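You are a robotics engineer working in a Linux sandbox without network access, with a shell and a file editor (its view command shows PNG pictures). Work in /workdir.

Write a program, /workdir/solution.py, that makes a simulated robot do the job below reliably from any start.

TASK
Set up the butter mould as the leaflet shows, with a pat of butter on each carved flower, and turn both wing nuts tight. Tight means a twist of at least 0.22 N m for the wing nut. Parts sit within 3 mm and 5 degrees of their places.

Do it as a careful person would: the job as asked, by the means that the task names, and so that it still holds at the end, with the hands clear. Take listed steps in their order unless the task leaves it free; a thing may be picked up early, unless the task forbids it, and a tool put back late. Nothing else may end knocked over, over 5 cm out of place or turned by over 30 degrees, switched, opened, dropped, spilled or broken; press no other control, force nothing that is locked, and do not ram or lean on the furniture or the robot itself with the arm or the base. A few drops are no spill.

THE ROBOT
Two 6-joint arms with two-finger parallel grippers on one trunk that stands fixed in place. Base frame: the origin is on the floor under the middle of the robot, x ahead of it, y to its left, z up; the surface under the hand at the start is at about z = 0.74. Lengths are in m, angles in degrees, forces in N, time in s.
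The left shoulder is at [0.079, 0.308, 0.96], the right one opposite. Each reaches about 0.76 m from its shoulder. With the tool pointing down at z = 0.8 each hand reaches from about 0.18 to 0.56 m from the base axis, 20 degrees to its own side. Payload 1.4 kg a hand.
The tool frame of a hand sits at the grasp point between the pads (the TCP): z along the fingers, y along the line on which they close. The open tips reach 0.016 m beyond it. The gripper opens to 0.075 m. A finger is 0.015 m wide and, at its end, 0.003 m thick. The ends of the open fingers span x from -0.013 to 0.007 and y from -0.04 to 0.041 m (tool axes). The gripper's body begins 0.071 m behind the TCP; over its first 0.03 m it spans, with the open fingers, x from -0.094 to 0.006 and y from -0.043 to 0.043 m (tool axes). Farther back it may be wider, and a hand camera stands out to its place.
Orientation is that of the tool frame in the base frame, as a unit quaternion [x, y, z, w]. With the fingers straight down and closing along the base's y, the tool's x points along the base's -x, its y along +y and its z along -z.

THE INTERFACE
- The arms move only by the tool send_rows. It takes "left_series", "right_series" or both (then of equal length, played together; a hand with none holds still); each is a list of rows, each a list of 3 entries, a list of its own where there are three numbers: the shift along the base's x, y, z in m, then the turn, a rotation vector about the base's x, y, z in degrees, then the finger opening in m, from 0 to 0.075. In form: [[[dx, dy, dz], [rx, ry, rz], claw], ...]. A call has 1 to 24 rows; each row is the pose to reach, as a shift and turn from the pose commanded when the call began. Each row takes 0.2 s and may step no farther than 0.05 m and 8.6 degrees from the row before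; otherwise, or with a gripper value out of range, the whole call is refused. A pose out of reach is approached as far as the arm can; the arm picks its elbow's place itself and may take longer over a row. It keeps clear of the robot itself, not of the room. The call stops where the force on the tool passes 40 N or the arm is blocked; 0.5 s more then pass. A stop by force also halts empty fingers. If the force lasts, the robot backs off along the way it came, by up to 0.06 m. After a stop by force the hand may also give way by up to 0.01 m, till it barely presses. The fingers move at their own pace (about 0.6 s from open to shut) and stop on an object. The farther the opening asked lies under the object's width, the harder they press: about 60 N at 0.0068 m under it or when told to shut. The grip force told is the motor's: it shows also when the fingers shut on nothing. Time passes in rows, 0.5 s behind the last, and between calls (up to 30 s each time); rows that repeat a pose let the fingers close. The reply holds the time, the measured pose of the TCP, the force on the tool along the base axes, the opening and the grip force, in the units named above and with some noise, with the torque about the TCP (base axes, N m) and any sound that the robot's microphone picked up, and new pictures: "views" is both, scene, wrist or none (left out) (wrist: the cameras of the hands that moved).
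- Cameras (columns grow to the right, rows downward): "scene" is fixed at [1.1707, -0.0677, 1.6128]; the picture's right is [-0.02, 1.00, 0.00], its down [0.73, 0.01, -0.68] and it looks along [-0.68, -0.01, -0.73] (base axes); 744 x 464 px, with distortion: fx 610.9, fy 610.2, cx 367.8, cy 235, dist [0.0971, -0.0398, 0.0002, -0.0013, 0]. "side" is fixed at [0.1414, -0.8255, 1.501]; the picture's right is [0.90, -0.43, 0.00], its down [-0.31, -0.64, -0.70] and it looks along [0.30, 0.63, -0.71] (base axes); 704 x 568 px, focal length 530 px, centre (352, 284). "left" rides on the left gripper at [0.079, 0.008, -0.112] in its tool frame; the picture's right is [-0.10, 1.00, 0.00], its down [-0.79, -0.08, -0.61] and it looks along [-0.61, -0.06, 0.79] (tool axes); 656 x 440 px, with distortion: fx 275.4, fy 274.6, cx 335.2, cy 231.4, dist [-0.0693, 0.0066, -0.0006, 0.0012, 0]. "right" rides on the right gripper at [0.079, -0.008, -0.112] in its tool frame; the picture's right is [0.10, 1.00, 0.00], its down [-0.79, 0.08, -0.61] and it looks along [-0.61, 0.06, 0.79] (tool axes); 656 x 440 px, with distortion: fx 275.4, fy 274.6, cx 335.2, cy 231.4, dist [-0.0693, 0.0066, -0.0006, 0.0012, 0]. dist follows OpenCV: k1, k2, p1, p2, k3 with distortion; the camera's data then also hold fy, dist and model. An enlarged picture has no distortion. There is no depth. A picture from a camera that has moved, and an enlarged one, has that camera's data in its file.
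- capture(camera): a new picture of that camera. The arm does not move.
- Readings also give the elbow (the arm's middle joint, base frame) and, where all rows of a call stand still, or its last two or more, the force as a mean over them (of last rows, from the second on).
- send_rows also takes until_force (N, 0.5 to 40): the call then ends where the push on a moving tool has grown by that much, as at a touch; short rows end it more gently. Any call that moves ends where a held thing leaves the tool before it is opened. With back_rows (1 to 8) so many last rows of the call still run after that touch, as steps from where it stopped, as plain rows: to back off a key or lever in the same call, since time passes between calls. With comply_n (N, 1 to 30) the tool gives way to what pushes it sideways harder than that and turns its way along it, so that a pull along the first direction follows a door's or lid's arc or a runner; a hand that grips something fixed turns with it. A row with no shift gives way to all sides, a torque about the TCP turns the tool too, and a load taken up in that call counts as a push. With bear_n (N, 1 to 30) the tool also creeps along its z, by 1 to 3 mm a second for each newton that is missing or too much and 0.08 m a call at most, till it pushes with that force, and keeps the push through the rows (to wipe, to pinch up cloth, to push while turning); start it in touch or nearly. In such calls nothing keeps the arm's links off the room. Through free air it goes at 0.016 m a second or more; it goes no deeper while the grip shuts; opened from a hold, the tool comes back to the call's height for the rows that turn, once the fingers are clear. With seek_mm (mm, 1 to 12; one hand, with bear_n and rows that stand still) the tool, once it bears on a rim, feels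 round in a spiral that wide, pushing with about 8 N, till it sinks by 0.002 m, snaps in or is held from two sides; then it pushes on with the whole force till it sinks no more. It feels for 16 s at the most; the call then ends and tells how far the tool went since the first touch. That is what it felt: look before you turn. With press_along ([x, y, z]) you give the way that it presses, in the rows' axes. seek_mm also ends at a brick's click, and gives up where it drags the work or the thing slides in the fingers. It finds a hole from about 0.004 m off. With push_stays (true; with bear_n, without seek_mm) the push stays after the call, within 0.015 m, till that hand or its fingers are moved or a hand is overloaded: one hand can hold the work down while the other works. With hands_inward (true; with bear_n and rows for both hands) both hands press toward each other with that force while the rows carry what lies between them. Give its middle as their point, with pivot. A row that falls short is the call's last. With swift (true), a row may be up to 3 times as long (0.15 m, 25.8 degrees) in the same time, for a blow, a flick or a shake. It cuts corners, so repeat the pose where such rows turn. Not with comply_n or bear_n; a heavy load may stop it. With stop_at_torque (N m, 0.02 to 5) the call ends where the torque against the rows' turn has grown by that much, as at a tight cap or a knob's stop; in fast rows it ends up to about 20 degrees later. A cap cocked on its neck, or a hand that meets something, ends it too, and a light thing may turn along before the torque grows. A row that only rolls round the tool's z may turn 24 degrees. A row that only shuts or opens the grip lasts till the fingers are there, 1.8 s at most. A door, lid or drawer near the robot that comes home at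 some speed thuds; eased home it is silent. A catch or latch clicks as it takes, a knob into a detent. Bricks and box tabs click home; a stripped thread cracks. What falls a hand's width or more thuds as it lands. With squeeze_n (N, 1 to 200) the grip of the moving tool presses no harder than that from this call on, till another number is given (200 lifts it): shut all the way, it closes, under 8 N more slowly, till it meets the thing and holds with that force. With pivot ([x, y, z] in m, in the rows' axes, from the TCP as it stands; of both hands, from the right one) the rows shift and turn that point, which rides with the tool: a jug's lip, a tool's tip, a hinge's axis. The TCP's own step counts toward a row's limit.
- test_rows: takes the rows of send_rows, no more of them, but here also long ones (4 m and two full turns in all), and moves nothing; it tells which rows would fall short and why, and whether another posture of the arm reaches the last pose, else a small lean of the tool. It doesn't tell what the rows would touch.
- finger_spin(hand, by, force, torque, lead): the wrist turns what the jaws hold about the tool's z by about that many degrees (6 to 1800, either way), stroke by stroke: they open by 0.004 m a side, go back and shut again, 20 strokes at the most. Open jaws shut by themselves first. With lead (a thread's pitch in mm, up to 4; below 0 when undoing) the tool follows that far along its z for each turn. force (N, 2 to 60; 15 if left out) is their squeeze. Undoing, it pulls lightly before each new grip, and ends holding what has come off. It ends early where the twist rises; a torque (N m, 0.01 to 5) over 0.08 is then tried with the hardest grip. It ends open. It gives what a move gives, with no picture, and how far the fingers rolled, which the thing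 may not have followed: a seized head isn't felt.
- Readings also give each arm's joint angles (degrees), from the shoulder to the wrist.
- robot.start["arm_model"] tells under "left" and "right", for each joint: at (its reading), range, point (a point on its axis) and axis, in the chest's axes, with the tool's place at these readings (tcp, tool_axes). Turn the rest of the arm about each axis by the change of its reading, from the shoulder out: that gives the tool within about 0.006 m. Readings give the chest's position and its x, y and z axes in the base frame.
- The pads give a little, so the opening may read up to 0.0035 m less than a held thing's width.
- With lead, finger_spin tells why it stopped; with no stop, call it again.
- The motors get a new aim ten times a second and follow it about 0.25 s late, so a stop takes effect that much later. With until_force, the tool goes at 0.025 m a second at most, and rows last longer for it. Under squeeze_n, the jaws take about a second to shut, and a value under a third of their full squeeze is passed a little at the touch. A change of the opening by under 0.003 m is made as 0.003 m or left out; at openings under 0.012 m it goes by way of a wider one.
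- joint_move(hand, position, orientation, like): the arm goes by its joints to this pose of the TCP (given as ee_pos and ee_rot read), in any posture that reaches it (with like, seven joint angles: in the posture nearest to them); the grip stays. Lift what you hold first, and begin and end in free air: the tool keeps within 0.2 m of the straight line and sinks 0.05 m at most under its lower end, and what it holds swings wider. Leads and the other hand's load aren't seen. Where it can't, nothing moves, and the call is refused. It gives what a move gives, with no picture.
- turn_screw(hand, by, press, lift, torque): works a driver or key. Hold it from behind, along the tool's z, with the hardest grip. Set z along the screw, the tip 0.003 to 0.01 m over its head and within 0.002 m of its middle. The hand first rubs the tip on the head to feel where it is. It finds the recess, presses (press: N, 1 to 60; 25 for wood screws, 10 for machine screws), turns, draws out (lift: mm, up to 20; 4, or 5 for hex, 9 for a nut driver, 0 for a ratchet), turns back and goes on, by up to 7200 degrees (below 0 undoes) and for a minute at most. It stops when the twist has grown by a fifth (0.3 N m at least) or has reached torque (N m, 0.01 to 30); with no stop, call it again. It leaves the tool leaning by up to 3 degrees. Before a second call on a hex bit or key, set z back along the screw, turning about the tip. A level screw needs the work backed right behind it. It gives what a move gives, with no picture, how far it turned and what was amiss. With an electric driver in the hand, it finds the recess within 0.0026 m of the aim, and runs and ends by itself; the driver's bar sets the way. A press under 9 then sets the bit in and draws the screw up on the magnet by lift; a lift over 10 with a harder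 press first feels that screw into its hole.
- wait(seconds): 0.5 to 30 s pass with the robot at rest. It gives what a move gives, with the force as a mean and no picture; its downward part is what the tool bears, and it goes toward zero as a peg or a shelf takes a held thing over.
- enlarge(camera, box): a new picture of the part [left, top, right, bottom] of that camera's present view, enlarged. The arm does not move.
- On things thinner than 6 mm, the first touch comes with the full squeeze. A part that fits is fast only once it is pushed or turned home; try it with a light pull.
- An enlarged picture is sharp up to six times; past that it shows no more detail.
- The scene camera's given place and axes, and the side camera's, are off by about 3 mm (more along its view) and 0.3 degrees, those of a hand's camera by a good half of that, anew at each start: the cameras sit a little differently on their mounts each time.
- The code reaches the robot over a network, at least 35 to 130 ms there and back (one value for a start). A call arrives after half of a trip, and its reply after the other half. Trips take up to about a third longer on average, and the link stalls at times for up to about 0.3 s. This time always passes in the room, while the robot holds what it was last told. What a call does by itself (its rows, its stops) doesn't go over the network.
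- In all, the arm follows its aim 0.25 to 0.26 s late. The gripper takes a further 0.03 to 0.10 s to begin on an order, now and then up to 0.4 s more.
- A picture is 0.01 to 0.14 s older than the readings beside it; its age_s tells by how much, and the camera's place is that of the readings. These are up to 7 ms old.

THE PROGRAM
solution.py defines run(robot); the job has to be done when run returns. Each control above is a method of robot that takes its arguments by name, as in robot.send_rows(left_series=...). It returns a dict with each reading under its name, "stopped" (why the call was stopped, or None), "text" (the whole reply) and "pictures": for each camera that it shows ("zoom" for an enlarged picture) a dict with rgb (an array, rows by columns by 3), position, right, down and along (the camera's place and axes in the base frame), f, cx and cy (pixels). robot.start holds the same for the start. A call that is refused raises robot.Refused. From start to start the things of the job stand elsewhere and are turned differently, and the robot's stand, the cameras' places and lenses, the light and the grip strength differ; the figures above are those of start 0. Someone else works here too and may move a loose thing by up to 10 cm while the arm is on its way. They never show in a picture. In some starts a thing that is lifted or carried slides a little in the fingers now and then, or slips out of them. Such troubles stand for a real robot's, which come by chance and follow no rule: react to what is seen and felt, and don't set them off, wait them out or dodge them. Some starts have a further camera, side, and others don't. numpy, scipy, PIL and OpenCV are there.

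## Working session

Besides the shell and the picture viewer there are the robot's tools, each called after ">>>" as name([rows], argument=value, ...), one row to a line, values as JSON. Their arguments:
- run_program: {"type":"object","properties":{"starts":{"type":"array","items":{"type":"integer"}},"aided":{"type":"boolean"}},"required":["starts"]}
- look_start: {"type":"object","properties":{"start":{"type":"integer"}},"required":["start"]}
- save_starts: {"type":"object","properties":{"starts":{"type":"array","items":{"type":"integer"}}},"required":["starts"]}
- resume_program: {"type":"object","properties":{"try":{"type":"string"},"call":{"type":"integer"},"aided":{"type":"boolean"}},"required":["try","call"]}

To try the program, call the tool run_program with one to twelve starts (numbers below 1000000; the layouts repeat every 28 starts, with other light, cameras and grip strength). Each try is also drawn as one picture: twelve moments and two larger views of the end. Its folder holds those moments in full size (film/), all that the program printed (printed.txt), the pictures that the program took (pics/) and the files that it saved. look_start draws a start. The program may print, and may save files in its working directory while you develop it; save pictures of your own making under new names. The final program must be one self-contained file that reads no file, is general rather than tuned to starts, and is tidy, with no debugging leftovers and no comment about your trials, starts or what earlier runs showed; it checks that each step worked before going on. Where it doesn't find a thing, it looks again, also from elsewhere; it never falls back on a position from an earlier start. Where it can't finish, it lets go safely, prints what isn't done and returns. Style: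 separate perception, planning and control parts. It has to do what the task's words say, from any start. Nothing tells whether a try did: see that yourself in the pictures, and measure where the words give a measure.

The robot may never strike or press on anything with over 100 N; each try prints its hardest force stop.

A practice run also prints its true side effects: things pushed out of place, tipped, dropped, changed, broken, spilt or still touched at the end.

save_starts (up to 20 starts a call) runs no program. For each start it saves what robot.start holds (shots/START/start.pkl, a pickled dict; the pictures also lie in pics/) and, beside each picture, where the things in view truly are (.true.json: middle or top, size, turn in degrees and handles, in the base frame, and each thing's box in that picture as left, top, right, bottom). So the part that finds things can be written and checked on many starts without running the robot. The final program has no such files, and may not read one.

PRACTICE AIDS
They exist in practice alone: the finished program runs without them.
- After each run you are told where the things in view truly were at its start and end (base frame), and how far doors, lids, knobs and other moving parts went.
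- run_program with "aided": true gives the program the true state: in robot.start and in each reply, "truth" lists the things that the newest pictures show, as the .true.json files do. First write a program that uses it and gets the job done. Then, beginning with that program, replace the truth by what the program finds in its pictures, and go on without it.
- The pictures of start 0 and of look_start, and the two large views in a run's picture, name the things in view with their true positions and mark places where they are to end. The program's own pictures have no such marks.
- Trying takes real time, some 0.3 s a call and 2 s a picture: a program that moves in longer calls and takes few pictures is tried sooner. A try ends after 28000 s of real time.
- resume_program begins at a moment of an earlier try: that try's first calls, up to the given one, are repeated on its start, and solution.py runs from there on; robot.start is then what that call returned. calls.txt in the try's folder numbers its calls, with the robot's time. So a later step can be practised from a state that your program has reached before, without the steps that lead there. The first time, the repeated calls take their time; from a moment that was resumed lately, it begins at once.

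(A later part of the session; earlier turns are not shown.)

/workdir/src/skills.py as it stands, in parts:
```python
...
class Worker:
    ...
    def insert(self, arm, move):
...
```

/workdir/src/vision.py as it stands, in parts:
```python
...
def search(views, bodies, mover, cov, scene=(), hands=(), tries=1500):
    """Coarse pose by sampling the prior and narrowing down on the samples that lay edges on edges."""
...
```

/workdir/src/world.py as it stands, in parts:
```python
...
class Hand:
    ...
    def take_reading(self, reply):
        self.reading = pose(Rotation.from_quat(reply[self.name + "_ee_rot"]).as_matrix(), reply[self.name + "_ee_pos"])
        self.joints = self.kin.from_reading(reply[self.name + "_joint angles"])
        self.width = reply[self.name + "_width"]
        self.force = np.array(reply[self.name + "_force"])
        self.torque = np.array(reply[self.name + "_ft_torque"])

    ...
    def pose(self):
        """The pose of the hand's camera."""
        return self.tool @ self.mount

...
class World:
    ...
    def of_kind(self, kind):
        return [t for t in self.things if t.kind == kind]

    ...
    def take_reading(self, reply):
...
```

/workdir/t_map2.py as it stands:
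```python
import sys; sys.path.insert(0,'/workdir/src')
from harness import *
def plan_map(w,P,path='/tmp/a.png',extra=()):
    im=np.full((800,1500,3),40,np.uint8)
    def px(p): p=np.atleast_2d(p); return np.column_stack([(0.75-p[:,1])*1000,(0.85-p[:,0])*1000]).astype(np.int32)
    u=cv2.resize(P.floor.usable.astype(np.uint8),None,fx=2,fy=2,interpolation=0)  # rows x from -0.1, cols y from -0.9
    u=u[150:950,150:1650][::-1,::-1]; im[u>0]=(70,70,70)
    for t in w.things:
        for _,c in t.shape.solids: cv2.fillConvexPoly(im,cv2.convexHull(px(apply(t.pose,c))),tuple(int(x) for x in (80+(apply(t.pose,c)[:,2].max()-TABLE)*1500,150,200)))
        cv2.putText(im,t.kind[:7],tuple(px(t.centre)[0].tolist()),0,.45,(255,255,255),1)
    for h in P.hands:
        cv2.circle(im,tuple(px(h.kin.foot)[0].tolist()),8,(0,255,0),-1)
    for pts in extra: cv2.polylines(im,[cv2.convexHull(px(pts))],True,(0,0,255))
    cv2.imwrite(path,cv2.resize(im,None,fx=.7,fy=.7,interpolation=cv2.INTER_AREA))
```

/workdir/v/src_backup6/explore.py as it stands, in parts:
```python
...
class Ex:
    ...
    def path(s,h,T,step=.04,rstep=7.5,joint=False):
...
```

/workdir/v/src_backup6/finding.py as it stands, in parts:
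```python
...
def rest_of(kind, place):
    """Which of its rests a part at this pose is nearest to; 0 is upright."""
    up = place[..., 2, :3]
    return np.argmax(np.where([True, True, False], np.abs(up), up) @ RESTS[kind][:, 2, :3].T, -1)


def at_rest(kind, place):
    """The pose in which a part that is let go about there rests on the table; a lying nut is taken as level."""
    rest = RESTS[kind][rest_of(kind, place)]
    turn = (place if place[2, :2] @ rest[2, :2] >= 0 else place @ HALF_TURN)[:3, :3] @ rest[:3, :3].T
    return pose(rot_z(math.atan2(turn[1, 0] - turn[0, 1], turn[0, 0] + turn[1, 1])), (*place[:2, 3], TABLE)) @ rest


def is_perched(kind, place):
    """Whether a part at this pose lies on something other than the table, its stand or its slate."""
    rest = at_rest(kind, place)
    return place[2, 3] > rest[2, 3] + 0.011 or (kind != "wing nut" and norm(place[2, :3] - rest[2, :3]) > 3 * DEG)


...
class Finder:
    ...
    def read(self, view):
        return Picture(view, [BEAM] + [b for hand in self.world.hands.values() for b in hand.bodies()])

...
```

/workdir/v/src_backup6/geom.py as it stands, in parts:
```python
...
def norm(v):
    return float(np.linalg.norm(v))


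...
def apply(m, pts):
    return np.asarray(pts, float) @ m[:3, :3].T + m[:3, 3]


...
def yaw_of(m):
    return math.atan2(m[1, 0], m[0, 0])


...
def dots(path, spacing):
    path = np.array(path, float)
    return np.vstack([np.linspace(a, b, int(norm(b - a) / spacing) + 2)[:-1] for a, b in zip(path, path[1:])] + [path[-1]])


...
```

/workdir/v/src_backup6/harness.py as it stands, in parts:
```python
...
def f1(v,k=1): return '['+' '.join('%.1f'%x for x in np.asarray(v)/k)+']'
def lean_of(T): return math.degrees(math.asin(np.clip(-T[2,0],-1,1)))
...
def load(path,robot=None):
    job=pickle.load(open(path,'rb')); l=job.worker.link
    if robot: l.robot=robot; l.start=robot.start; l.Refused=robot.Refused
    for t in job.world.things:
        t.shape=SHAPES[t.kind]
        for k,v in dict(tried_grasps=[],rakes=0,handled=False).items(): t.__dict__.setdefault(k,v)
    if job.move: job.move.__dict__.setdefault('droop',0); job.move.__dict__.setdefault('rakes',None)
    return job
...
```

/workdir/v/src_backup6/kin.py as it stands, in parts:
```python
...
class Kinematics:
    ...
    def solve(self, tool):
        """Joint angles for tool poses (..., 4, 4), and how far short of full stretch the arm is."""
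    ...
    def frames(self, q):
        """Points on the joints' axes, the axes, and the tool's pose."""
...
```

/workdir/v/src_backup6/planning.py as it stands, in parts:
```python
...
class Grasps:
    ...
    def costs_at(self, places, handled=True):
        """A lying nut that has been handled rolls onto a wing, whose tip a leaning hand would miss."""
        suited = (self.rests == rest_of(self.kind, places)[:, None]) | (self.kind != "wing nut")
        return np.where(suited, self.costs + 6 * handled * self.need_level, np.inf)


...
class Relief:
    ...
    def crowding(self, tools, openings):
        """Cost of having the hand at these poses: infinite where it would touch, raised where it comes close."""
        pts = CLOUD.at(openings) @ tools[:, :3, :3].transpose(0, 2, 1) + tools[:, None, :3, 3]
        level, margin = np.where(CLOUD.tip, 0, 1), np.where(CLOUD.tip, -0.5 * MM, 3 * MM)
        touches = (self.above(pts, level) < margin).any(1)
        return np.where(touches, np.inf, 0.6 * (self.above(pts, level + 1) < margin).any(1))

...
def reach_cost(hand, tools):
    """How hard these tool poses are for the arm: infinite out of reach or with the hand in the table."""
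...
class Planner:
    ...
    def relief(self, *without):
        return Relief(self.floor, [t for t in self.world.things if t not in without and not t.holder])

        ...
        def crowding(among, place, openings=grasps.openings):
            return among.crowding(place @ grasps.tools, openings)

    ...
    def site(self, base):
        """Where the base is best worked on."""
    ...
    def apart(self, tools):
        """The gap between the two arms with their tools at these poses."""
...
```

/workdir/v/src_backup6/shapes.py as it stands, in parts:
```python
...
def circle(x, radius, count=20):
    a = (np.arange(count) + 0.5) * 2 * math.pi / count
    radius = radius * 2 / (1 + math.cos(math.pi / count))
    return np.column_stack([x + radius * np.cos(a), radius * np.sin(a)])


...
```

```bash
cd /workdir && sed -n '/^\[46 /,/^\[7[2-9] /p' runs/061_start4/log.txt | grep -v "out of reach, \|Trouble:\| > " | cut -c1-170 | head -24; cat > t_apart.py <<'E'
import sys,glob,re; sys.path.insert(0,'/workdir/src')
from harness import *
def gaps(P,r):
    out=[]
    for h in P.hands:
        h.take_reading(r); pts,ax,tool=h.kin.frames(h.joints); out.append((pts,tool))
    names=['upper','fore','wrist','hand']; seg=[]
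    for pts,tool in out:
        seg.append([dots(pts[1:3],.01),dots(pts[2:4],.01),dots(np.array([pts[3],pts[4],pts[5]]),.01),apply(tool,CLOUD.at(.045))])
    D=np.array([[np.linalg.norm(a[:,None]-b,axis=2).min() for b in seg[1]] for a in seg[0]])
    idx=np.argsort(D.ravel())[:4]
    return ' '.join('%s-%s %.0f'%(names[i//4],names[i%4],D.ravel()[i]/MM) for i in idx), P.apart({h:h.tool for h in P.hands})
for d in sorted(glob.glob('runs/0[3-9]*_start*')):
    if not os.path.exists(d+'/log.txt') or not os.path.exists(d+'/rec') or int(d[5:8])<39 or not glob.glob(d+'/ck/*'): continue
    job=load(sorted(glob.glob(d+'/ck/*.pkl'))[0]); T=open(d+'/log.txt').read()
    ns=[int(n) for n in re.findall(r'\[(\d+) \d+s\] base ',T)]; ns=[k for n in ns for k in (n-1,n)]+[int(n) for n in re.findall(r'\[(\d+)\] > \w+ hand .*meet the other',T)]
    for n in sorted(set(ns)):
        r=pickle.load(open(f'{d}/rec/{n:03d}.pkl','rb'))[2]; g,a=gaps(job.planner,r); print(d[5:],n,'MEET' if 'meet the other' in r['text'] else '',g,'| apart %.0f'%(a/MM))
E
python t_apart.py
```

```text
[46 154s] === move wing nut left cost 6.3 lean 54 w 46 [419.3 322.8 748.3] -> [480.0 -200.0 743.9] False 
[50 162s] grasp miss [0.1 0.0 1.6] [0.1 0.1 0.1]
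[51 164s] width 44.4 46.0
[55 176s] tilt 25.77
CK 57 315s real 70s cpu
[60] TROUBLE a pose is out of reach
CK 60 339s real 74s cpu
  [66] STOP stopped in row 19 (left hand): the arm was blocked (arm near the other arm); the commanded pose is now the measured one
[66] TROUBLE stopped in row 19 (left hand): the arm was blocked (arm near the other arm); the commanded pose is now the measured one
CK 66 369s real 78s cpu
  [70] STOP stopped in row 18 (left hand): the arm was blocked (arm near the other arm); the commanded pose is now the measured one
[70] TROUBLE stopped in row 18 (left hand): the arm was blocked (arm near the other arm); the commanded pose is now the measured one
CK 70 389s real 83s cpu
[70 227s] === move press bar right cost 3.1 lean 20 w 28 [362.7 -242.0 739.9] -> [460.0 -20.0 740.0] False 
[74 241s] grasp miss [0.7 0.3 1.0] [-0.4 -0.2 -0.0]
039_start0 76  hand-hand 113 hand-wrist 184 hand-fore 218 wrist-hand 234 | apart 99
039_start0 77  hand-hand 113 hand-wrist 183 hand-fore 218 wrist-hand 234 | apart 101
039_start11 49  hand-hand 117 hand-wrist 202 wrist-hand 216 hand-fore 239 | apart 91
039_start11 50  hand-hand 114 hand-wrist 202 wrist-hand 211 hand-fore 245 | apart 89
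039_start17 53  hand-hand 116 hand-wrist 186 hand-fore 219 wrist-hand 229 | apart 102
039_start17 54  hand-hand 114 hand-wrist 186 hand-fore 220 wrist-hand 227 | apart 96
039_start5 148  hand-hand 107 wrist-hand 184 fore-hand 219 hand-wrist 225 | apart 96
039_start5 149  hand-hand 111 wrist-hand 185 fore-hand 223 hand-wrist 231 | apart 107
042_start13 107  hand-hand 130 hand-wrist 209 wrist-hand 234 hand-fore 244 | apart 105
042_start13 108  hand-hand 131 hand-wrist 215 wrist-hand 232 hand-fore 259 | apart 104
042_start16 48 MEET hand-hand 4 hand-wrist 81 wrist-hand 103 fore-hand 110 | apart 6
042_start16 50 MEET hand-hand 3 hand-wrist 82 wrist-hand 105 fore-hand 110 | apart 5
042_start16 51 MEET hand-hand 3 hand-wrist 82 wrist-hand 105 fore-hand 110 | apart 5
042_start16 52 MEET hand-hand 4 hand-wrist 82 wrist-hand 106 fore-hand 111 | apart 5
042_start16 53 MEET hand-hand 4 hand-wrist 82 wrist-hand 106 fore-hand 111 | apart 5
042_start16 54 MEET hand-hand 4 hand-wrist 82 wrist-hand 106 fore-hand 111 | apart 5
042_start16 56 MEET hand-hand 3 hand-wrist 82 wrist-hand 106 fore-hand 111 | apart 5
042_start16 57 MEET hand-hand 3 hand-wrist 82 wrist-hand 106 fore-hand 111 | apart 6
042_start16 58 MEET hand-hand 3 hand-wrist 82 wrist-hand 106 fore-hand 111 | apart 5
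042_start16 60 MEET hand-hand 2 hand-wrist 77 wrist-hand 87 fore-hand 125 | apart 4
042_start16 61 MEET hand-hand 2 hand-wrist 77 wrist-hand 87 fore-hand 125 | apart 4
042_start16 62  hand-hand 2 hand-wrist 79 wrist-hand 92 fore-hand 127 | apart 5
042_start16 63 MEET hand-hand 2 hand-wrist 81 wrist-hand 87 fore-hand 124 | apart 6
042_start16 68 MEET hand-hand 3 hand-wrist 68 wrist-hand 98 fore-hand 100 | apart 8
042_start16 69 MEET hand-hand 2 hand-wrist 68 wrist-hand 97 fore-hand 99 | apart 8
042_start16 70 MEET hand-hand 2 hand-wrist 68 wrist-hand 97 fore-hand 99 | apart 7
042_start16 71 MEET hand-hand 3 hand-wrist 68 wrist-hand 97 fore-hand 99 | apart 7
042_start16 72 MEET hand-hand 3 hand-wrist 68 wrist-hand 97 fore-hand 99 | apart 7
042_start16 73 MEET hand-hand 3 hand-wrist 68 wrist-hand 97 fore-hand 99 | apart 7
042_start16 74 MEET hand-hand 3 hand-wrist 68 wrist-hand 97 fore-hand 99 | apart 7
042_start16 75 MEET hand-hand 2 hand-wrist 69 wrist-hand 97 fore-hand 100 | apart 7
042_start16 76 MEET hand-hand 2 hand-wrist 69 wrist-hand 97 fore-hand 100 | apart 7
042_start16 77 MEET hand-hand 2 hand-wrist 69 wrist-hand 97 fore-hand 100 | apart 7
042_start16 78 MEET hand-hand 2 hand-wrist 69 wrist-hand 97 fore-hand 100 | apart 7
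042_start16 80 MEET hand-hand 3 hand-wrist 74 hand-fore 117 wrist-hand 129 | apart 10
042_start16 81 MEET hand-hand 3 hand-wrist 74 hand-fore 117 wrist-hand 129 | apart 10
042_start16 94  hand-hand 114 hand-wrist 178 hand-fore 207 wrist-hand 232 | apart 106
042_start16 95  hand-hand 109 hand-wrist 177 hand-fore 215 wrist-hand 231 | apart 101
042_start18 116  hand-hand 123 wrist-hand 191 fore-hand 221 hand-wrist 240 | apart 99
042_start18 117  hand-hand 118 wrist-hand 186 fore-hand 215 hand-wrist 235 | apart 98
042_start4 32 MEET hand-hand 94 fore-hand 110 upper-hand 126 fore-wrist 162 | apart 74
042_start4 33 MEET hand-hand 93 fore-hand 110 upper-hand 125 fore-wrist 161 | apart 74
042_start4 34 MEET hand-hand 93 fore-hand 110 upper-hand 125 fore-wrist 161 | apart 74
042_start4 35 MEET hand-hand 93 fore-hand 110 upper-hand 125 fore-wrist 161 | apart 74
042_start4 36 MEET hand-hand 93 fore-hand 110 upper-hand 125 fore-wrist 161 | apart 74
042_start4 38 MEET hand-hand 94 fore-hand 109 upper-hand 125 fore-wrist 161 | apart 73
042_start4 39 MEET hand-hand 94 fore-hand 109 upper-hand 125 fore-wrist 161 | apart 73
042_start4 40 MEET hand-hand 94 fore-hand 109 upper-hand 125 fore-wrist 161 | apart 73
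042_start4 41 MEET hand-hand 94 fore-hand 109 upper-hand 125 fore-wrist 161 | apart 73
042_start4 43 MEET hand-hand 93 fore-hand 108 upper-hand 123 fore-wrist 160 | apart 71
042_start4 44  hand-hand 23 wrist-hand 92 fore-hand 128 hand-wrist 154 | apart 29
042_start4 49 MEET hand-hand 3 hand-wrist 81 wrist-hand 111 hand-fore 132 | apart 6
042_start4 50 MEET hand-hand 3 hand-wrist 80 wrist-hand 111 hand-fore 131 | apart 6
042_start4 55 MEET hand-hand 87 fore-hand 104 upper-hand 127 fore-wrist 160 | apart 68
042_start4 56 MEET hand-hand 87 fore-hand 102 upper-hand 128 wrist-hand 158 | apart 67
042_start4 57 MEET hand-hand 87 fore-hand 102 upper-hand 128 wrist-hand 158 | apart 67
042_start4 58 MEET hand-hand 87 fore-hand 102 upper-hand 128 wrist-hand 158 | apart 67
042_start4 59 MEET hand-hand 87 fore-hand 102 upper-hand 128 wrist-hand 158 | apart 67
042_start4 61 MEET hand-hand 88 fore-hand 102 upper-hand 127 wrist-hand 159 | apart 67
042_start4 62 MEET hand-hand 88 fore-hand 102 upper-hand 127 wrist-hand 159 | apart 67
042_start4 63 MEET hand-hand 88 fore-hand 102 upper-hand 127 wrist-hand 159 | apart 67
042_start4 64 MEET hand-hand 88 fore-hand 102 upper-hand 127 wrist-hand 159 | apart 67
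042_start4 66 MEET hand-hand 87 fore-hand 102 upper-hand 127 wrist-hand 158 | apart 67
042_start4 67 MEET hand-hand 87 fore-hand 102 upper-hand 127 wrist-hand 158 | apart 67
042_start4 69 MEET hand-hand 86 fore-hand 106 upper-hand 126 fore-wrist 160 | apart 71
042_start4 70 MEET hand-hand 85 fore-hand 106 upper-hand 126 fore-wrist 160 | apart 71
042_start4 71 MEET hand-hand 87 fore-hand 104 upper-hand 128 fore-wrist 160 | apart 69
042_start4 72 MEET hand-hand 87 fore-hand 104 upper-hand 128 fore-wrist 161 | apart 69
042_start4 73 MEET hand-hand 87 fore-hand 104 upper-hand 128 fore-wrist 161 | apart 69
042_start4 74 MEET hand-hand 87 fore-hand 104 upper-hand 128 fore-wrist 161 | apart 69
042_start4 76 MEET hand-hand 87 fore-hand 105 upper-hand 128 fore-wrist 161 | apart 70
042_start4 77 MEET hand-hand 87 fore-hand 105 upper-hand 128 fore-wrist 161 | apart 70
042_start4 78 MEET hand-hand 87 fore-hand 105 upper-hand 128 fore-wrist 161 | apart 70
042_start4 79 MEET hand-hand 87 fore-hand 105 upper-hand 128 fore-wrist 161 | apart 70
042_start4 81 MEET hand-hand 87 fore-hand 103 upper-hand 127 fore-wrist 160 | apart 68
042_start4 82 MEET hand-hand 87 fore-hand 103 upper-hand 127 fore-wrist 159 | apart 68
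059_start15 80  hand-hand 150 wrist-hand 215 fore-hand 266 hand-wrist 271 | apart 158
059_start15 81  hand-hand 149 wrist-hand 214 fore-hand 266 hand-wrist 274 | apart 159
059_start15 96  hand-hand 109 hand-wrist 175 hand-fore 210 wrist-hand 226 | apart 101
059_start15 97  hand-hand 102 hand-wrist 175 hand-fore 209 wrist-hand 221 | apart 93
059_start18 65  hand-hand 120 wrist-hand 189 fore-hand 219 hand-wrist 237 | apart 97
059_start18 66  hand-hand 117 wrist-hand 185 fore-hand 214 hand-wrist 235 | apart 97
061_start13 105  hand-hand 132 hand-wrist 211 wrist-hand 235 hand-fore 246 | apart 108
061_start13 106  hand-hand 130 hand-wrist 215 wrist-hand 231 hand-fore 258 | apart 103
061_start18 99  hand-hand 122 wrist-hand 191 fore-hand 221 hand-wrist 239 | apart 98
061_start18 100  hand-hand 118 wrist-hand 185 fore-hand 215 hand-wrist 237 | apart 99
061_start19 64  hand-hand 99 hand-wrist 169 hand-fore 188 wrist-hand 224 | apart 111
061_start19 65  hand-hand 107 hand-wrist 183 wrist-hand 225 hand-fore 233 | apart 111
061_start4 60 MEET upper-hand 109 hand-hand 110 fore-hand 111 upper-wrist 152 | apart 75
061_start4 62 MEET upper-hand 110 fore-hand 112 hand-hand 112 upper-wrist 151 | apart 76
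061_start4 64 MEET upper-hand 110 hand-hand 111 fore-hand 112 upper-wrist 152 | apart 76
061_start4 66 MEET hand-hand 109 fore-hand 139 upper-hand 143 fore-wrist 184 | apart 102
061_start4 70 MEET hand-hand 111 fore-hand 148 upper-hand 158 wrist-hand 188 | apart 112
```

```bash
cd /workdir && python - <<'E'
import sys,glob,re; sys.path.insert(0,'/workdir/src')
from harness import *
d='runs/061_start4'; job=load(d+'/ck/057.pkl'); P=job.planner
print('site',f1(job.site[:3,3],MM),yaw_of(job.site)/DEG)
im=np.full((620,1800,3),255,np.uint8)
for j,n in enumerate((60,70)):
    r=pickle.load(open(f'{d}/rec/{n:03d}.pkl','rb'))[2]
    for h,c in zip(P.hands,((255,0,0),(0,0,255))):
        h.take_reading(r); pts,ax,tool=h.kin.frames(h.joints); print(n,h.name,[f1(p,MM) for p in pts],f1(tool[:3,3],MM),'lean %.0f'%lean_of(tool),f1(h.joints,DEG))
        for k,pr in enumerate((lambda p:np.column_stack([450-p[:,1]*1000,550-p[:,0]*1000]),lambda p:np.column_stack([480-p[:,1]*1000,1350-p[:,2]*1000]))):
            off=np.array([j*900+k*430-0,0])
            q=pr(pts)*[.55,.9]*[1,1]; q=(pr(pts)*.55+off+[0,100]).astype(np.int32); cv2.polylines(im,[q],False,c,3)
            for p in (pr(apply(tool,CLOUD.at(.045)))*.55+off+[0,100]).astype(int): cv2.circle(im,tuple(p.tolist()),1,c,-1)
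cv2.imwrite('/tmp/a.png',im[80:480])
E
ls runs/061_start4/film | head -20; cat runs/061_start4/calls.txt | sed -n 58,72p | cut -c1-100
```

```text
site [440.0 30.0 740.0] -80.0
60 left ['[60.0 300.0 960.1]', '[79.6 295.9 960.1]', '[262.7 258.0 1146.4]', '[509.6 206.8 1140.6]', '[509.9 206.7 1066.5]', '[509.9 206.7 1066.5]'] [483.0 233.3 898.8] lean 2 [-11.7 45.1 46.2 88.5 -3.2 42.8]
60 right ['[60.0 -300.0 960.1]', '[68.3 -281.8 960.1]', '[135.5 -135.1 1169.0]', '[240.0 93.1 1143.4]', '[251.9 119.2 1075.1]', '[251.9 119.2 1075.1]'] [295.9 132.2 909.3] lean 30 [65.4 37.7 58.1 61.4 -20.3 34.0]
70 left ['[60.0 300.0 960.1]', '[79.8 297.4 960.1]', '[252.6 274.9 1158.4]', '[502.7 242.4 1153.0]', '[503.6 242.3 1079.0]', '[503.6 242.3 1079.0]'] [474.6 264.9 911.0] lean 3 [-7.4 41.3 49.9 88.1 -3.3 40.0]
70 right ['[60.0 -300.0 960.1]', '[69.7 -282.5 960.1]', '[140.8 -154.9 1180.0]', '[262.7 64.2 1152.6]', '[276.1 88.3 1083.9]', '[276.1 88.3 1083.9]'] [317.8 95.1 917.2] lean 29 [60.9 33.6 62.6 62.0 -19.3 31.7]
00_0s.png
01_43s.png
02_81s.png
03_122s.png
04_186s.png
05_272s.png
06_340s.png
07_471s.png
08_646s.png
09_843s.png
10_934s.png
11_1057s.png
58 185.9 s send_rows
59 187.5 s send_rows
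60 194.6 s send_rows
61 195.6 s send_rows
62 197.1 s send_rows
63 198.1 s send_rows
64 198.9 s send_rows
65 204.3 s send_rows
66 211.6 s send_rows
67 212.7 s send_rows
68 214.7 s send_rows
69 220.2 s send_rows
70 227.1 s send_rows
71 233.4 s send_rows
72 237.1 s send_rows
```

View /tmp/a.png

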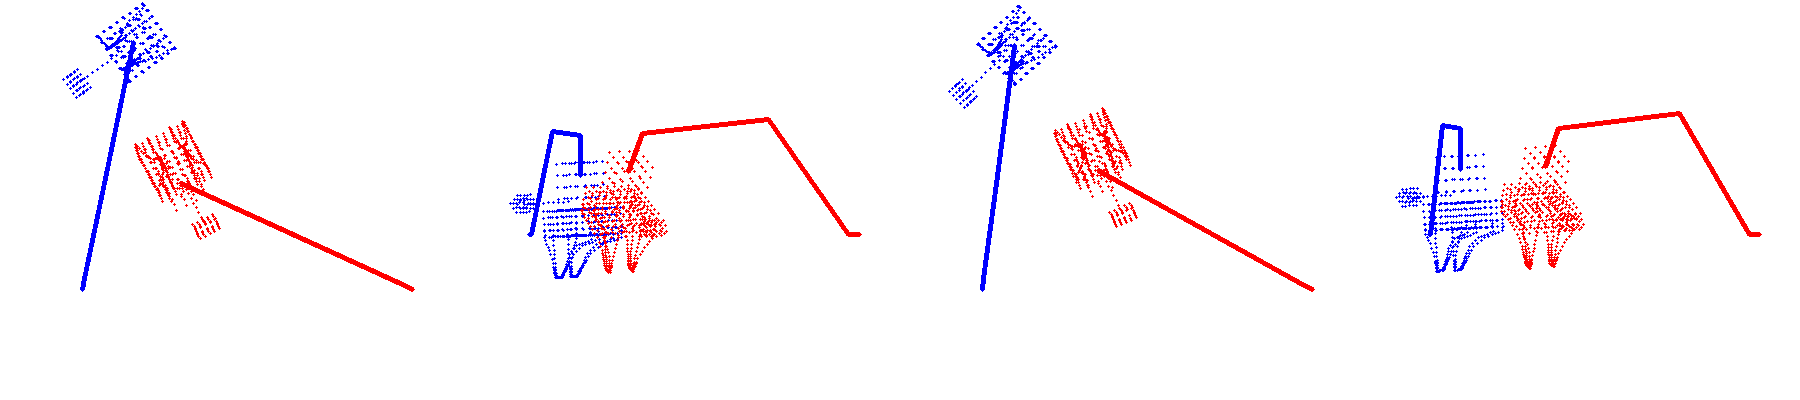

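```bash
cd /workdir && python - <<'E'
import sys,glob,re; sys.path.insert(0,'/workdir/src')
from harness import *
from t_map2 import plan_map
d='runs/061_start19'; job=load(sorted(glob.glob(d+'/ck/*'))[-1]); P=job.planner; w=job.world
t=[t for t in w.of_kind('wing nut') if not t.base][0]; print(f1(t.pose[:3,3],MM),rest_of(t.kind,t.pose),is_perched(t.kind,t.pose),yaw_of(t.pose)/DEG)
g=GRASPS[t.kind]; st=at_rest(t.kind,t.pose); R=P.relief(t)
T=st@g.tools; c=g.costs_at(st[None])[0]; cr=R.crowding(T,g.openings)
for i in np.flatnonzero(c<np.inf): print(i,'lean %.0f head %.0f'%(lean_of(T[i]),math.degrees(math.atan2(-T[i][0,1],T[i][1,1]))),c[i],cr[i],[round(float(reach_cost(h,T[i])),1) for h in P.hands],f1(P.hands[0].kin.solve(T[i])[0],DEG))
plan_map(w,P)
E
```

```text
[343.2 299.5 754.0] 2 False 134.02015206708538
18 lean -30 head 44 0.4 inf [0.0, inf] [14.1 55.2 75.6 75.8 -14.4 -26.5]
19 lean -20 head 44 0.0 inf [0.0, inf] [12.2 46.4 86.7 64.1 -10.4 -30.2]
20 lean -10 head 44 0.0 inf [0.0, inf] [9.8 38.5 97.0 52.8 -5.6 -33.8]
21 lean 0 head 44 0.0 inf [0.0, inf] [6.9 31.6 106.7 41.7 0.0 -37.1]
22 lean 15 head 44 0.0 inf [0.0, inf] [1.3 23.1 119.7 26.1 10.1 -41.7]
23 lean 30 head 44 0.0 inf [0.2, inf] [-5.7 18.6 130.9 10.0 22.4 -45.7]
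24 lean 40 head 44 0.0 inf [0.8, inf] [-11.1 19.0 137.1 -1.7 31.8 -47.7]
25 lean 48 head 44 0.0 inf [1.5, 11.8] [-15.6 21.8 141.1 -12.2 39.9 -48.7]
26 lean -30 head -136 0.4 inf [inf, inf] [-20.9 26.5 139.2 0.5 26.9 118.4]
27 lean -20 head -136 0.0 inf [inf, inf] [-15.3 22.0 135.5 12.0 17.1 122.3]
28 lean -10 head -136 0.0 inf [inf, inf] [-9.7 20.6 130.0 23.4 8.1 126.7]
29 lean 0 head -136 0.0 inf [inf, inf] [-4.5 22.2 123.2 34.5 -0.0 131.5]
30 lean 15 head -136 0.0 inf [inf, inf] [2.3 28.3 110.7 52.3 -9.9 139.3]
31 lean 30 head -136 0.0 inf [inf, inf] [7.7 38.3 96.2 70.4 -17.2 147.5]
32 lean 40 head -136 0.0 inf [inf, inf] [10.5 46.5 85.6 82.9 -20.8 153.1]
33 lean 48 head -136 0.0 inf [inf, inf] [12.3 53.7 76.5 93.2 -23.0 157.5]
```

View /tmp/a.png

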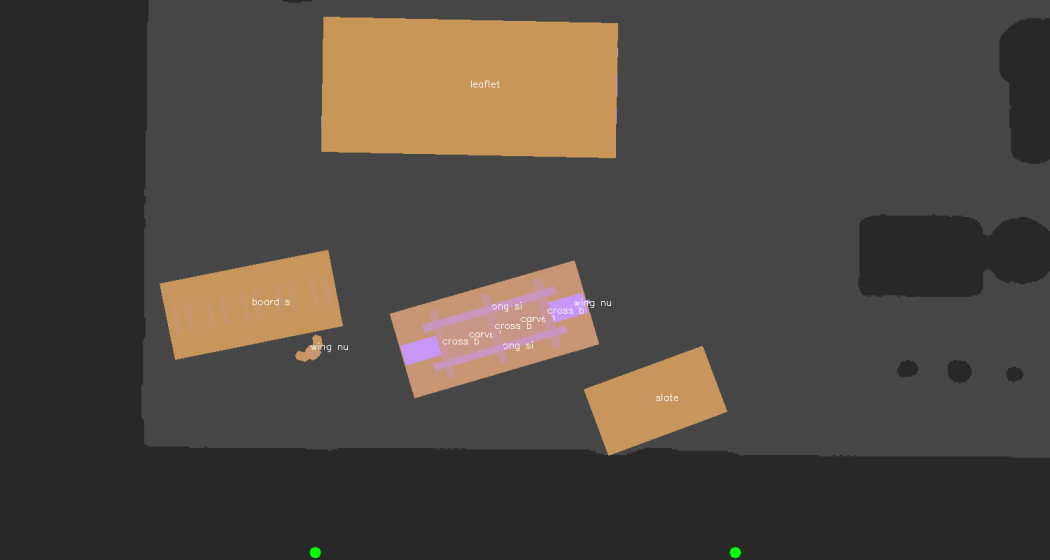

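```bash
cd /workdir && python - <<'E'
import re,glob,pickle
for d in sorted(glob.glob('runs/06[1]_start*')+glob.glob('runs/059_start13')+glob.glob('runs/059_start18')):
    T=open(d+'/log.txt').read()
    for blk in re.split(r'(?=^\[\d+ \d+s\] === move)',T,flags=re.M)[1:]:
        l=blk.split('\n')[0]
        if 'wing nut' not in l or 'True' in l or ' w 46' not in l: continue
        g=re.search(r'\[(\d+) .*grasp miss (\[.*?\])',blk); m=re.search(r'width (\S+)',blk); tr=re.search(r'TROUBLE (.*)',blk)
        if not g: continue
        h='left' if ' left ' in l else 'right'; n=int(g[1]); R=[pickle.load(open(f'{d}/rec/{k:03d}.pkl','rb'))[2] for k in (n-1,n,n+1)]
        print(d[5:],n,g[2],m and m[1],'Fz',[round(r[h+'_force'][2],1) for r in R],'z',[round(r[h+'_ee_pos'][2]*1000,1) for r in R],'grip',R[2][h+'_grasp_force'],'FAIL' if tr and 'reach' not in tr[1] else '')
E
sed -n '/^def make_nut/,/^def /p' src/shapes.py; python mont.py /tmp/a.png 4 450 runs/061_start19/ov/{48,49,52}.jpg runs/061_start18/ov/{79,80,83}.jpg 2>/dev/null; ls runs/061_start19/ov | sed -n 20,40p | tr '\n' ' '
```

```text
059_start13 27 [1.1 -0.3 0.6] 44.8 Fz [1.3, 1.1, 0.5] z [785.8, 759.8, 759.4] grip 12.7 
059_start13 37 [0.7 -0.0 0.2] 45.0 Fz [1.1, 2.4, 2.1] z [781.7, 758.3, 758.3] grip 11.6 
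059_start13 47 [1.2 -3.1 2.3] 44.3 Fz [4.4, 2.4, 2.0] z [759.7, 759.8, 759.2] grip 12.1 FAIL
059_start13 73 [0.6 -0.6 1.6] 44.3 Fz [0.7, 3.9, 2.9] z [782.9, 759.9, 759.7] grip 12.2 
059_start18 14 [-0.4 0.4 -0.5] 44.8 Fz [0.5, 2.9, 1.1] z [766.3, 745.7, 745.8] grip 14.0 
059_start18 38 [-0.0 -1.4 0.1] 44.8 Fz [0.8, -0.2, 0.9] z [786.0, 764.3, 764.1] grip 14.9 
059_start18 48 [1.1 0.8 2.3] 44.0 Fz [0.6, 2.1, 2.2] z [781.8, 759.4, 758.7] grip 13.2 
061_start13 24 [0.4 -0.2 0.6] 44.6 Fz [1.0, 0.5, 2.7] z [760.9, 757.7, 757.7] grip 11.8 
061_start13 36 [-0.1 0.8 -0.5] 45.0 Fz [1.0, 2.6, 1.0] z [763.6, 759.5, 759.3] grip 12.5 
061_start13 47 [-0.0 -1.3 1.4] 44.3 Fz [-0.7, 1.8, 2.0] z [759.3, 758.2, 757.5] grip 9.7 FAIL
061_start13 57 [0.2 -1.2 1.5] 44.4 Fz [0.8, 1.8, 2.3] z [760.7, 759.3, 758.6] grip 9.7 
061_start13 71 [-0.7 -1.9 3.5] 26.5 Fz [1.6, 2.5, 4.2] z [755.3, 755.0, 754.3] grip 0.0 FAIL
061_start13 80 [-0.1 -0.7 3.4] 44.2 Fz [1.1, 2.2, 2.0] z [759.2, 759.2, 758.8] grip 6.8 
061_start13 90 [-0.9 -0.1 2.5] 44.2 Fz [-0.5, 2.1, 2.1] z [755.5, 755.3, 754.6] grip 11.0 
061_start18 18 [-1.3 1.1 -0.3] 44.8 Fz [0.4, 2.7, 1.0] z [748.1, 746.0, 745.9] grip 14.3 
061_start18 69 [1.8 -0.9 1.5] 45.1 Fz [-0.1, 0.2, 1.2] z [767.6, 765.9, 764.0] grip 9.6 
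061_start18 81 [0.2 0.1 2.7] 44.4 Fz [0.6, 2.3, 2.1] z [758.7, 758.3, 757.5] grip 12.3 FAIL
061_start18 395 [0.1 0.3 1.3] 44.8 Fz [-0.2, 2.5, 1.3] z [759.4, 756.5, 756.7] grip 14.5 
061_start18 408 [-0.6 -0.9 3.1] 44.0 Fz [0.7, 3.8, 3.5] z [759.8, 759.1, 758.6] grip 12.6 
061_start19 15 [-0.2 0.7 0.4] 45.1 Fz [0.9, 0.6, -0.1] z [760.7, 757.9, 757.9] grip 12.3 
061_start19 27 [-0.2 0.5 2.1] 44.2 Fz [0.1, 5.7, 5.1] z [758.0, 757.2, 756.5] grip 13.8 
061_start19 39 [-0.2 0.1 0.4] 45.1 Fz [1.0, 2.5, 4.1] z [759.7, 758.2, 758.0] grip 12.5 
061_start19 51 [-0.3 -0.5 1.6] 44.2 Fz [0.5, 4.4, 3.7] z [758.0, 757.0, 756.3] grip 12.5 FAIL
061_start4 40 [-0.8 -0.1 -0.4] 44.8 Fz [0.0, 2.6, 2.0] z [758.2, 755.2, 755.1] grip 14.1 
061_start4 50 [0.1 0.0 1.6] 44.4 Fz [0.2, 2.1, 1.9] z [761.2, 759.7, 759.5] grip 13.0 
061_start4 308 [0.6 0.1 1.1] 45.1 Fz [1.0, 3.0, 1.8] z [757.3, 755.3, 755.3] grip 13.0 
def make_nut():
    s = Shape("wing nut", (46, 18, 23))
    s.rod(0, 9, 0, 12, ends=(1, 1))
    s.prism(circle(0, 4), 0, 12, ribs=False, inward=True)
    wing = np.array([(8, 2.4), (16.9, 5.3), (23, 16.4), (19.8, 23), (13.4, 23), (7.9, 12.1)])
    for outline in (wing, (wing * [-1, 1])[::-1]):
        s.prism(outline, -1.8, 1.8, STANDING, rounding=0.4)
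        s.solid([(x, y, z) for x, z in outline for y in (-1.8, 1.8)])
    return s.done()


def make_rack():
056.jpg 058.jpg 068.jpg 070.jpg 071.jpg 072.jpg 077.jpg 079.jpg 080.jpg 081.jpg 082.jpg 083.jpg 084.jpg 086.jpg 088.jpg 089.jpg 090.jpg 093.jpg 094.jpg 095.jpg 096.jpg 
```

```bash
cd /workdir; ls; wc -l src/*.py; cat build.py; cat src/head.txt; cat dev_solution.py
```

```text
build.py
crop.py
dev.py
dev_solution.py
ed.py
lay.py
mont.py
pics
replay.py
runs
shots
solution.py
src
start0
sumlog.sh
t_apart.py
t_arms.py
t_ba.py
t_beam.py
t_but.py
t_but2.py
t_but3.py
t_but4.py
t_cmd.py
t_col.py
t_det.py
t_det2.py
t_det3.py
t_dim.py
t_dims.py
t_err.py
t_fail.py
t_far.py
t_fing.py
t_fing2.py
t_fit.py
t_go.py
t_guard.py
t_guard2.py
t_jerr.py
t_jerr2.py
t_kin.py
t_look.py
t_loop.py
t_map.py
t_map2.py
t_noise.py
t_nut.py
t_nut2.py
t_plan.py
t_rake.py
t_rows.py
t_slid.py
t_spot.py
t_truth.py
topdown.py
v
   155 src/control.py
    51 src/explore.py
   380 src/finding.py
    96 src/geom.py
   131 src/harness.py
   192 src/job.py
    70 src/kin.py
   464 src/planning.py
   210 src/shapes.py
   589 src/skills.py
   303 src/vision.py
   394 src/world.py
  3035 total
"""Joins src/*.py into one self-contained solution.py."""
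import re,sys
parts=[]; imports=[]
for name in "geom kin shapes vision world finding planning control skills job".split():
    s=open(f'/workdir/src/{name}.py').read()
    s=re.sub(r'^from \w+ import \*\n','',s,flags=re.M)
    imports+=re.findall(r'^(?:import|from) .*$',s,flags=re.M)
    s=re.sub(r'^(?:import|from) .*\n','',s,flags=re.M)
    s=re.sub(r'^ *self\.(worker\.)?note\(.*\n','',s,flags=re.M)
    s=s.replace('    def note(self, *words):\n        pass\n\n','')
    parts.append(s.strip('\n'))
std=sorted(i for i in set(imports) if i.split()[1] in('functools','itertools','math'))
rest=sorted((i for i in set(imports) if i not in std),key=lambda i:(i.startswith('from'),i))
head=open('/workdir/src/head.txt').read()
open(sys.argv[1] if len(sys.argv)>1 else '/workdir/solution.py','w').write(head+'\n'.join(std)+'\n\n'+'\n'.join(rest)+'\n\n'+'\n\n\n'.join(parts)+'\n')
"""Sets up the butter mould as its leaflet shows and turns both wing nuts tight.

Perception fits edge models of the parts to the pictures and keeps them, with the errors of the arms and cameras, in
one Kalman filter. Planning chooses grasps, stopovers and paths from that model. Control moves the arms by true poses
and checks each step by eye and by feel. The job follows the leaflet and plans anew after any trouble.
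"""
import sys; sys.path.insert(0,'/workdir/src')
from harness import *
def run(robot): dev_run(robot)
```

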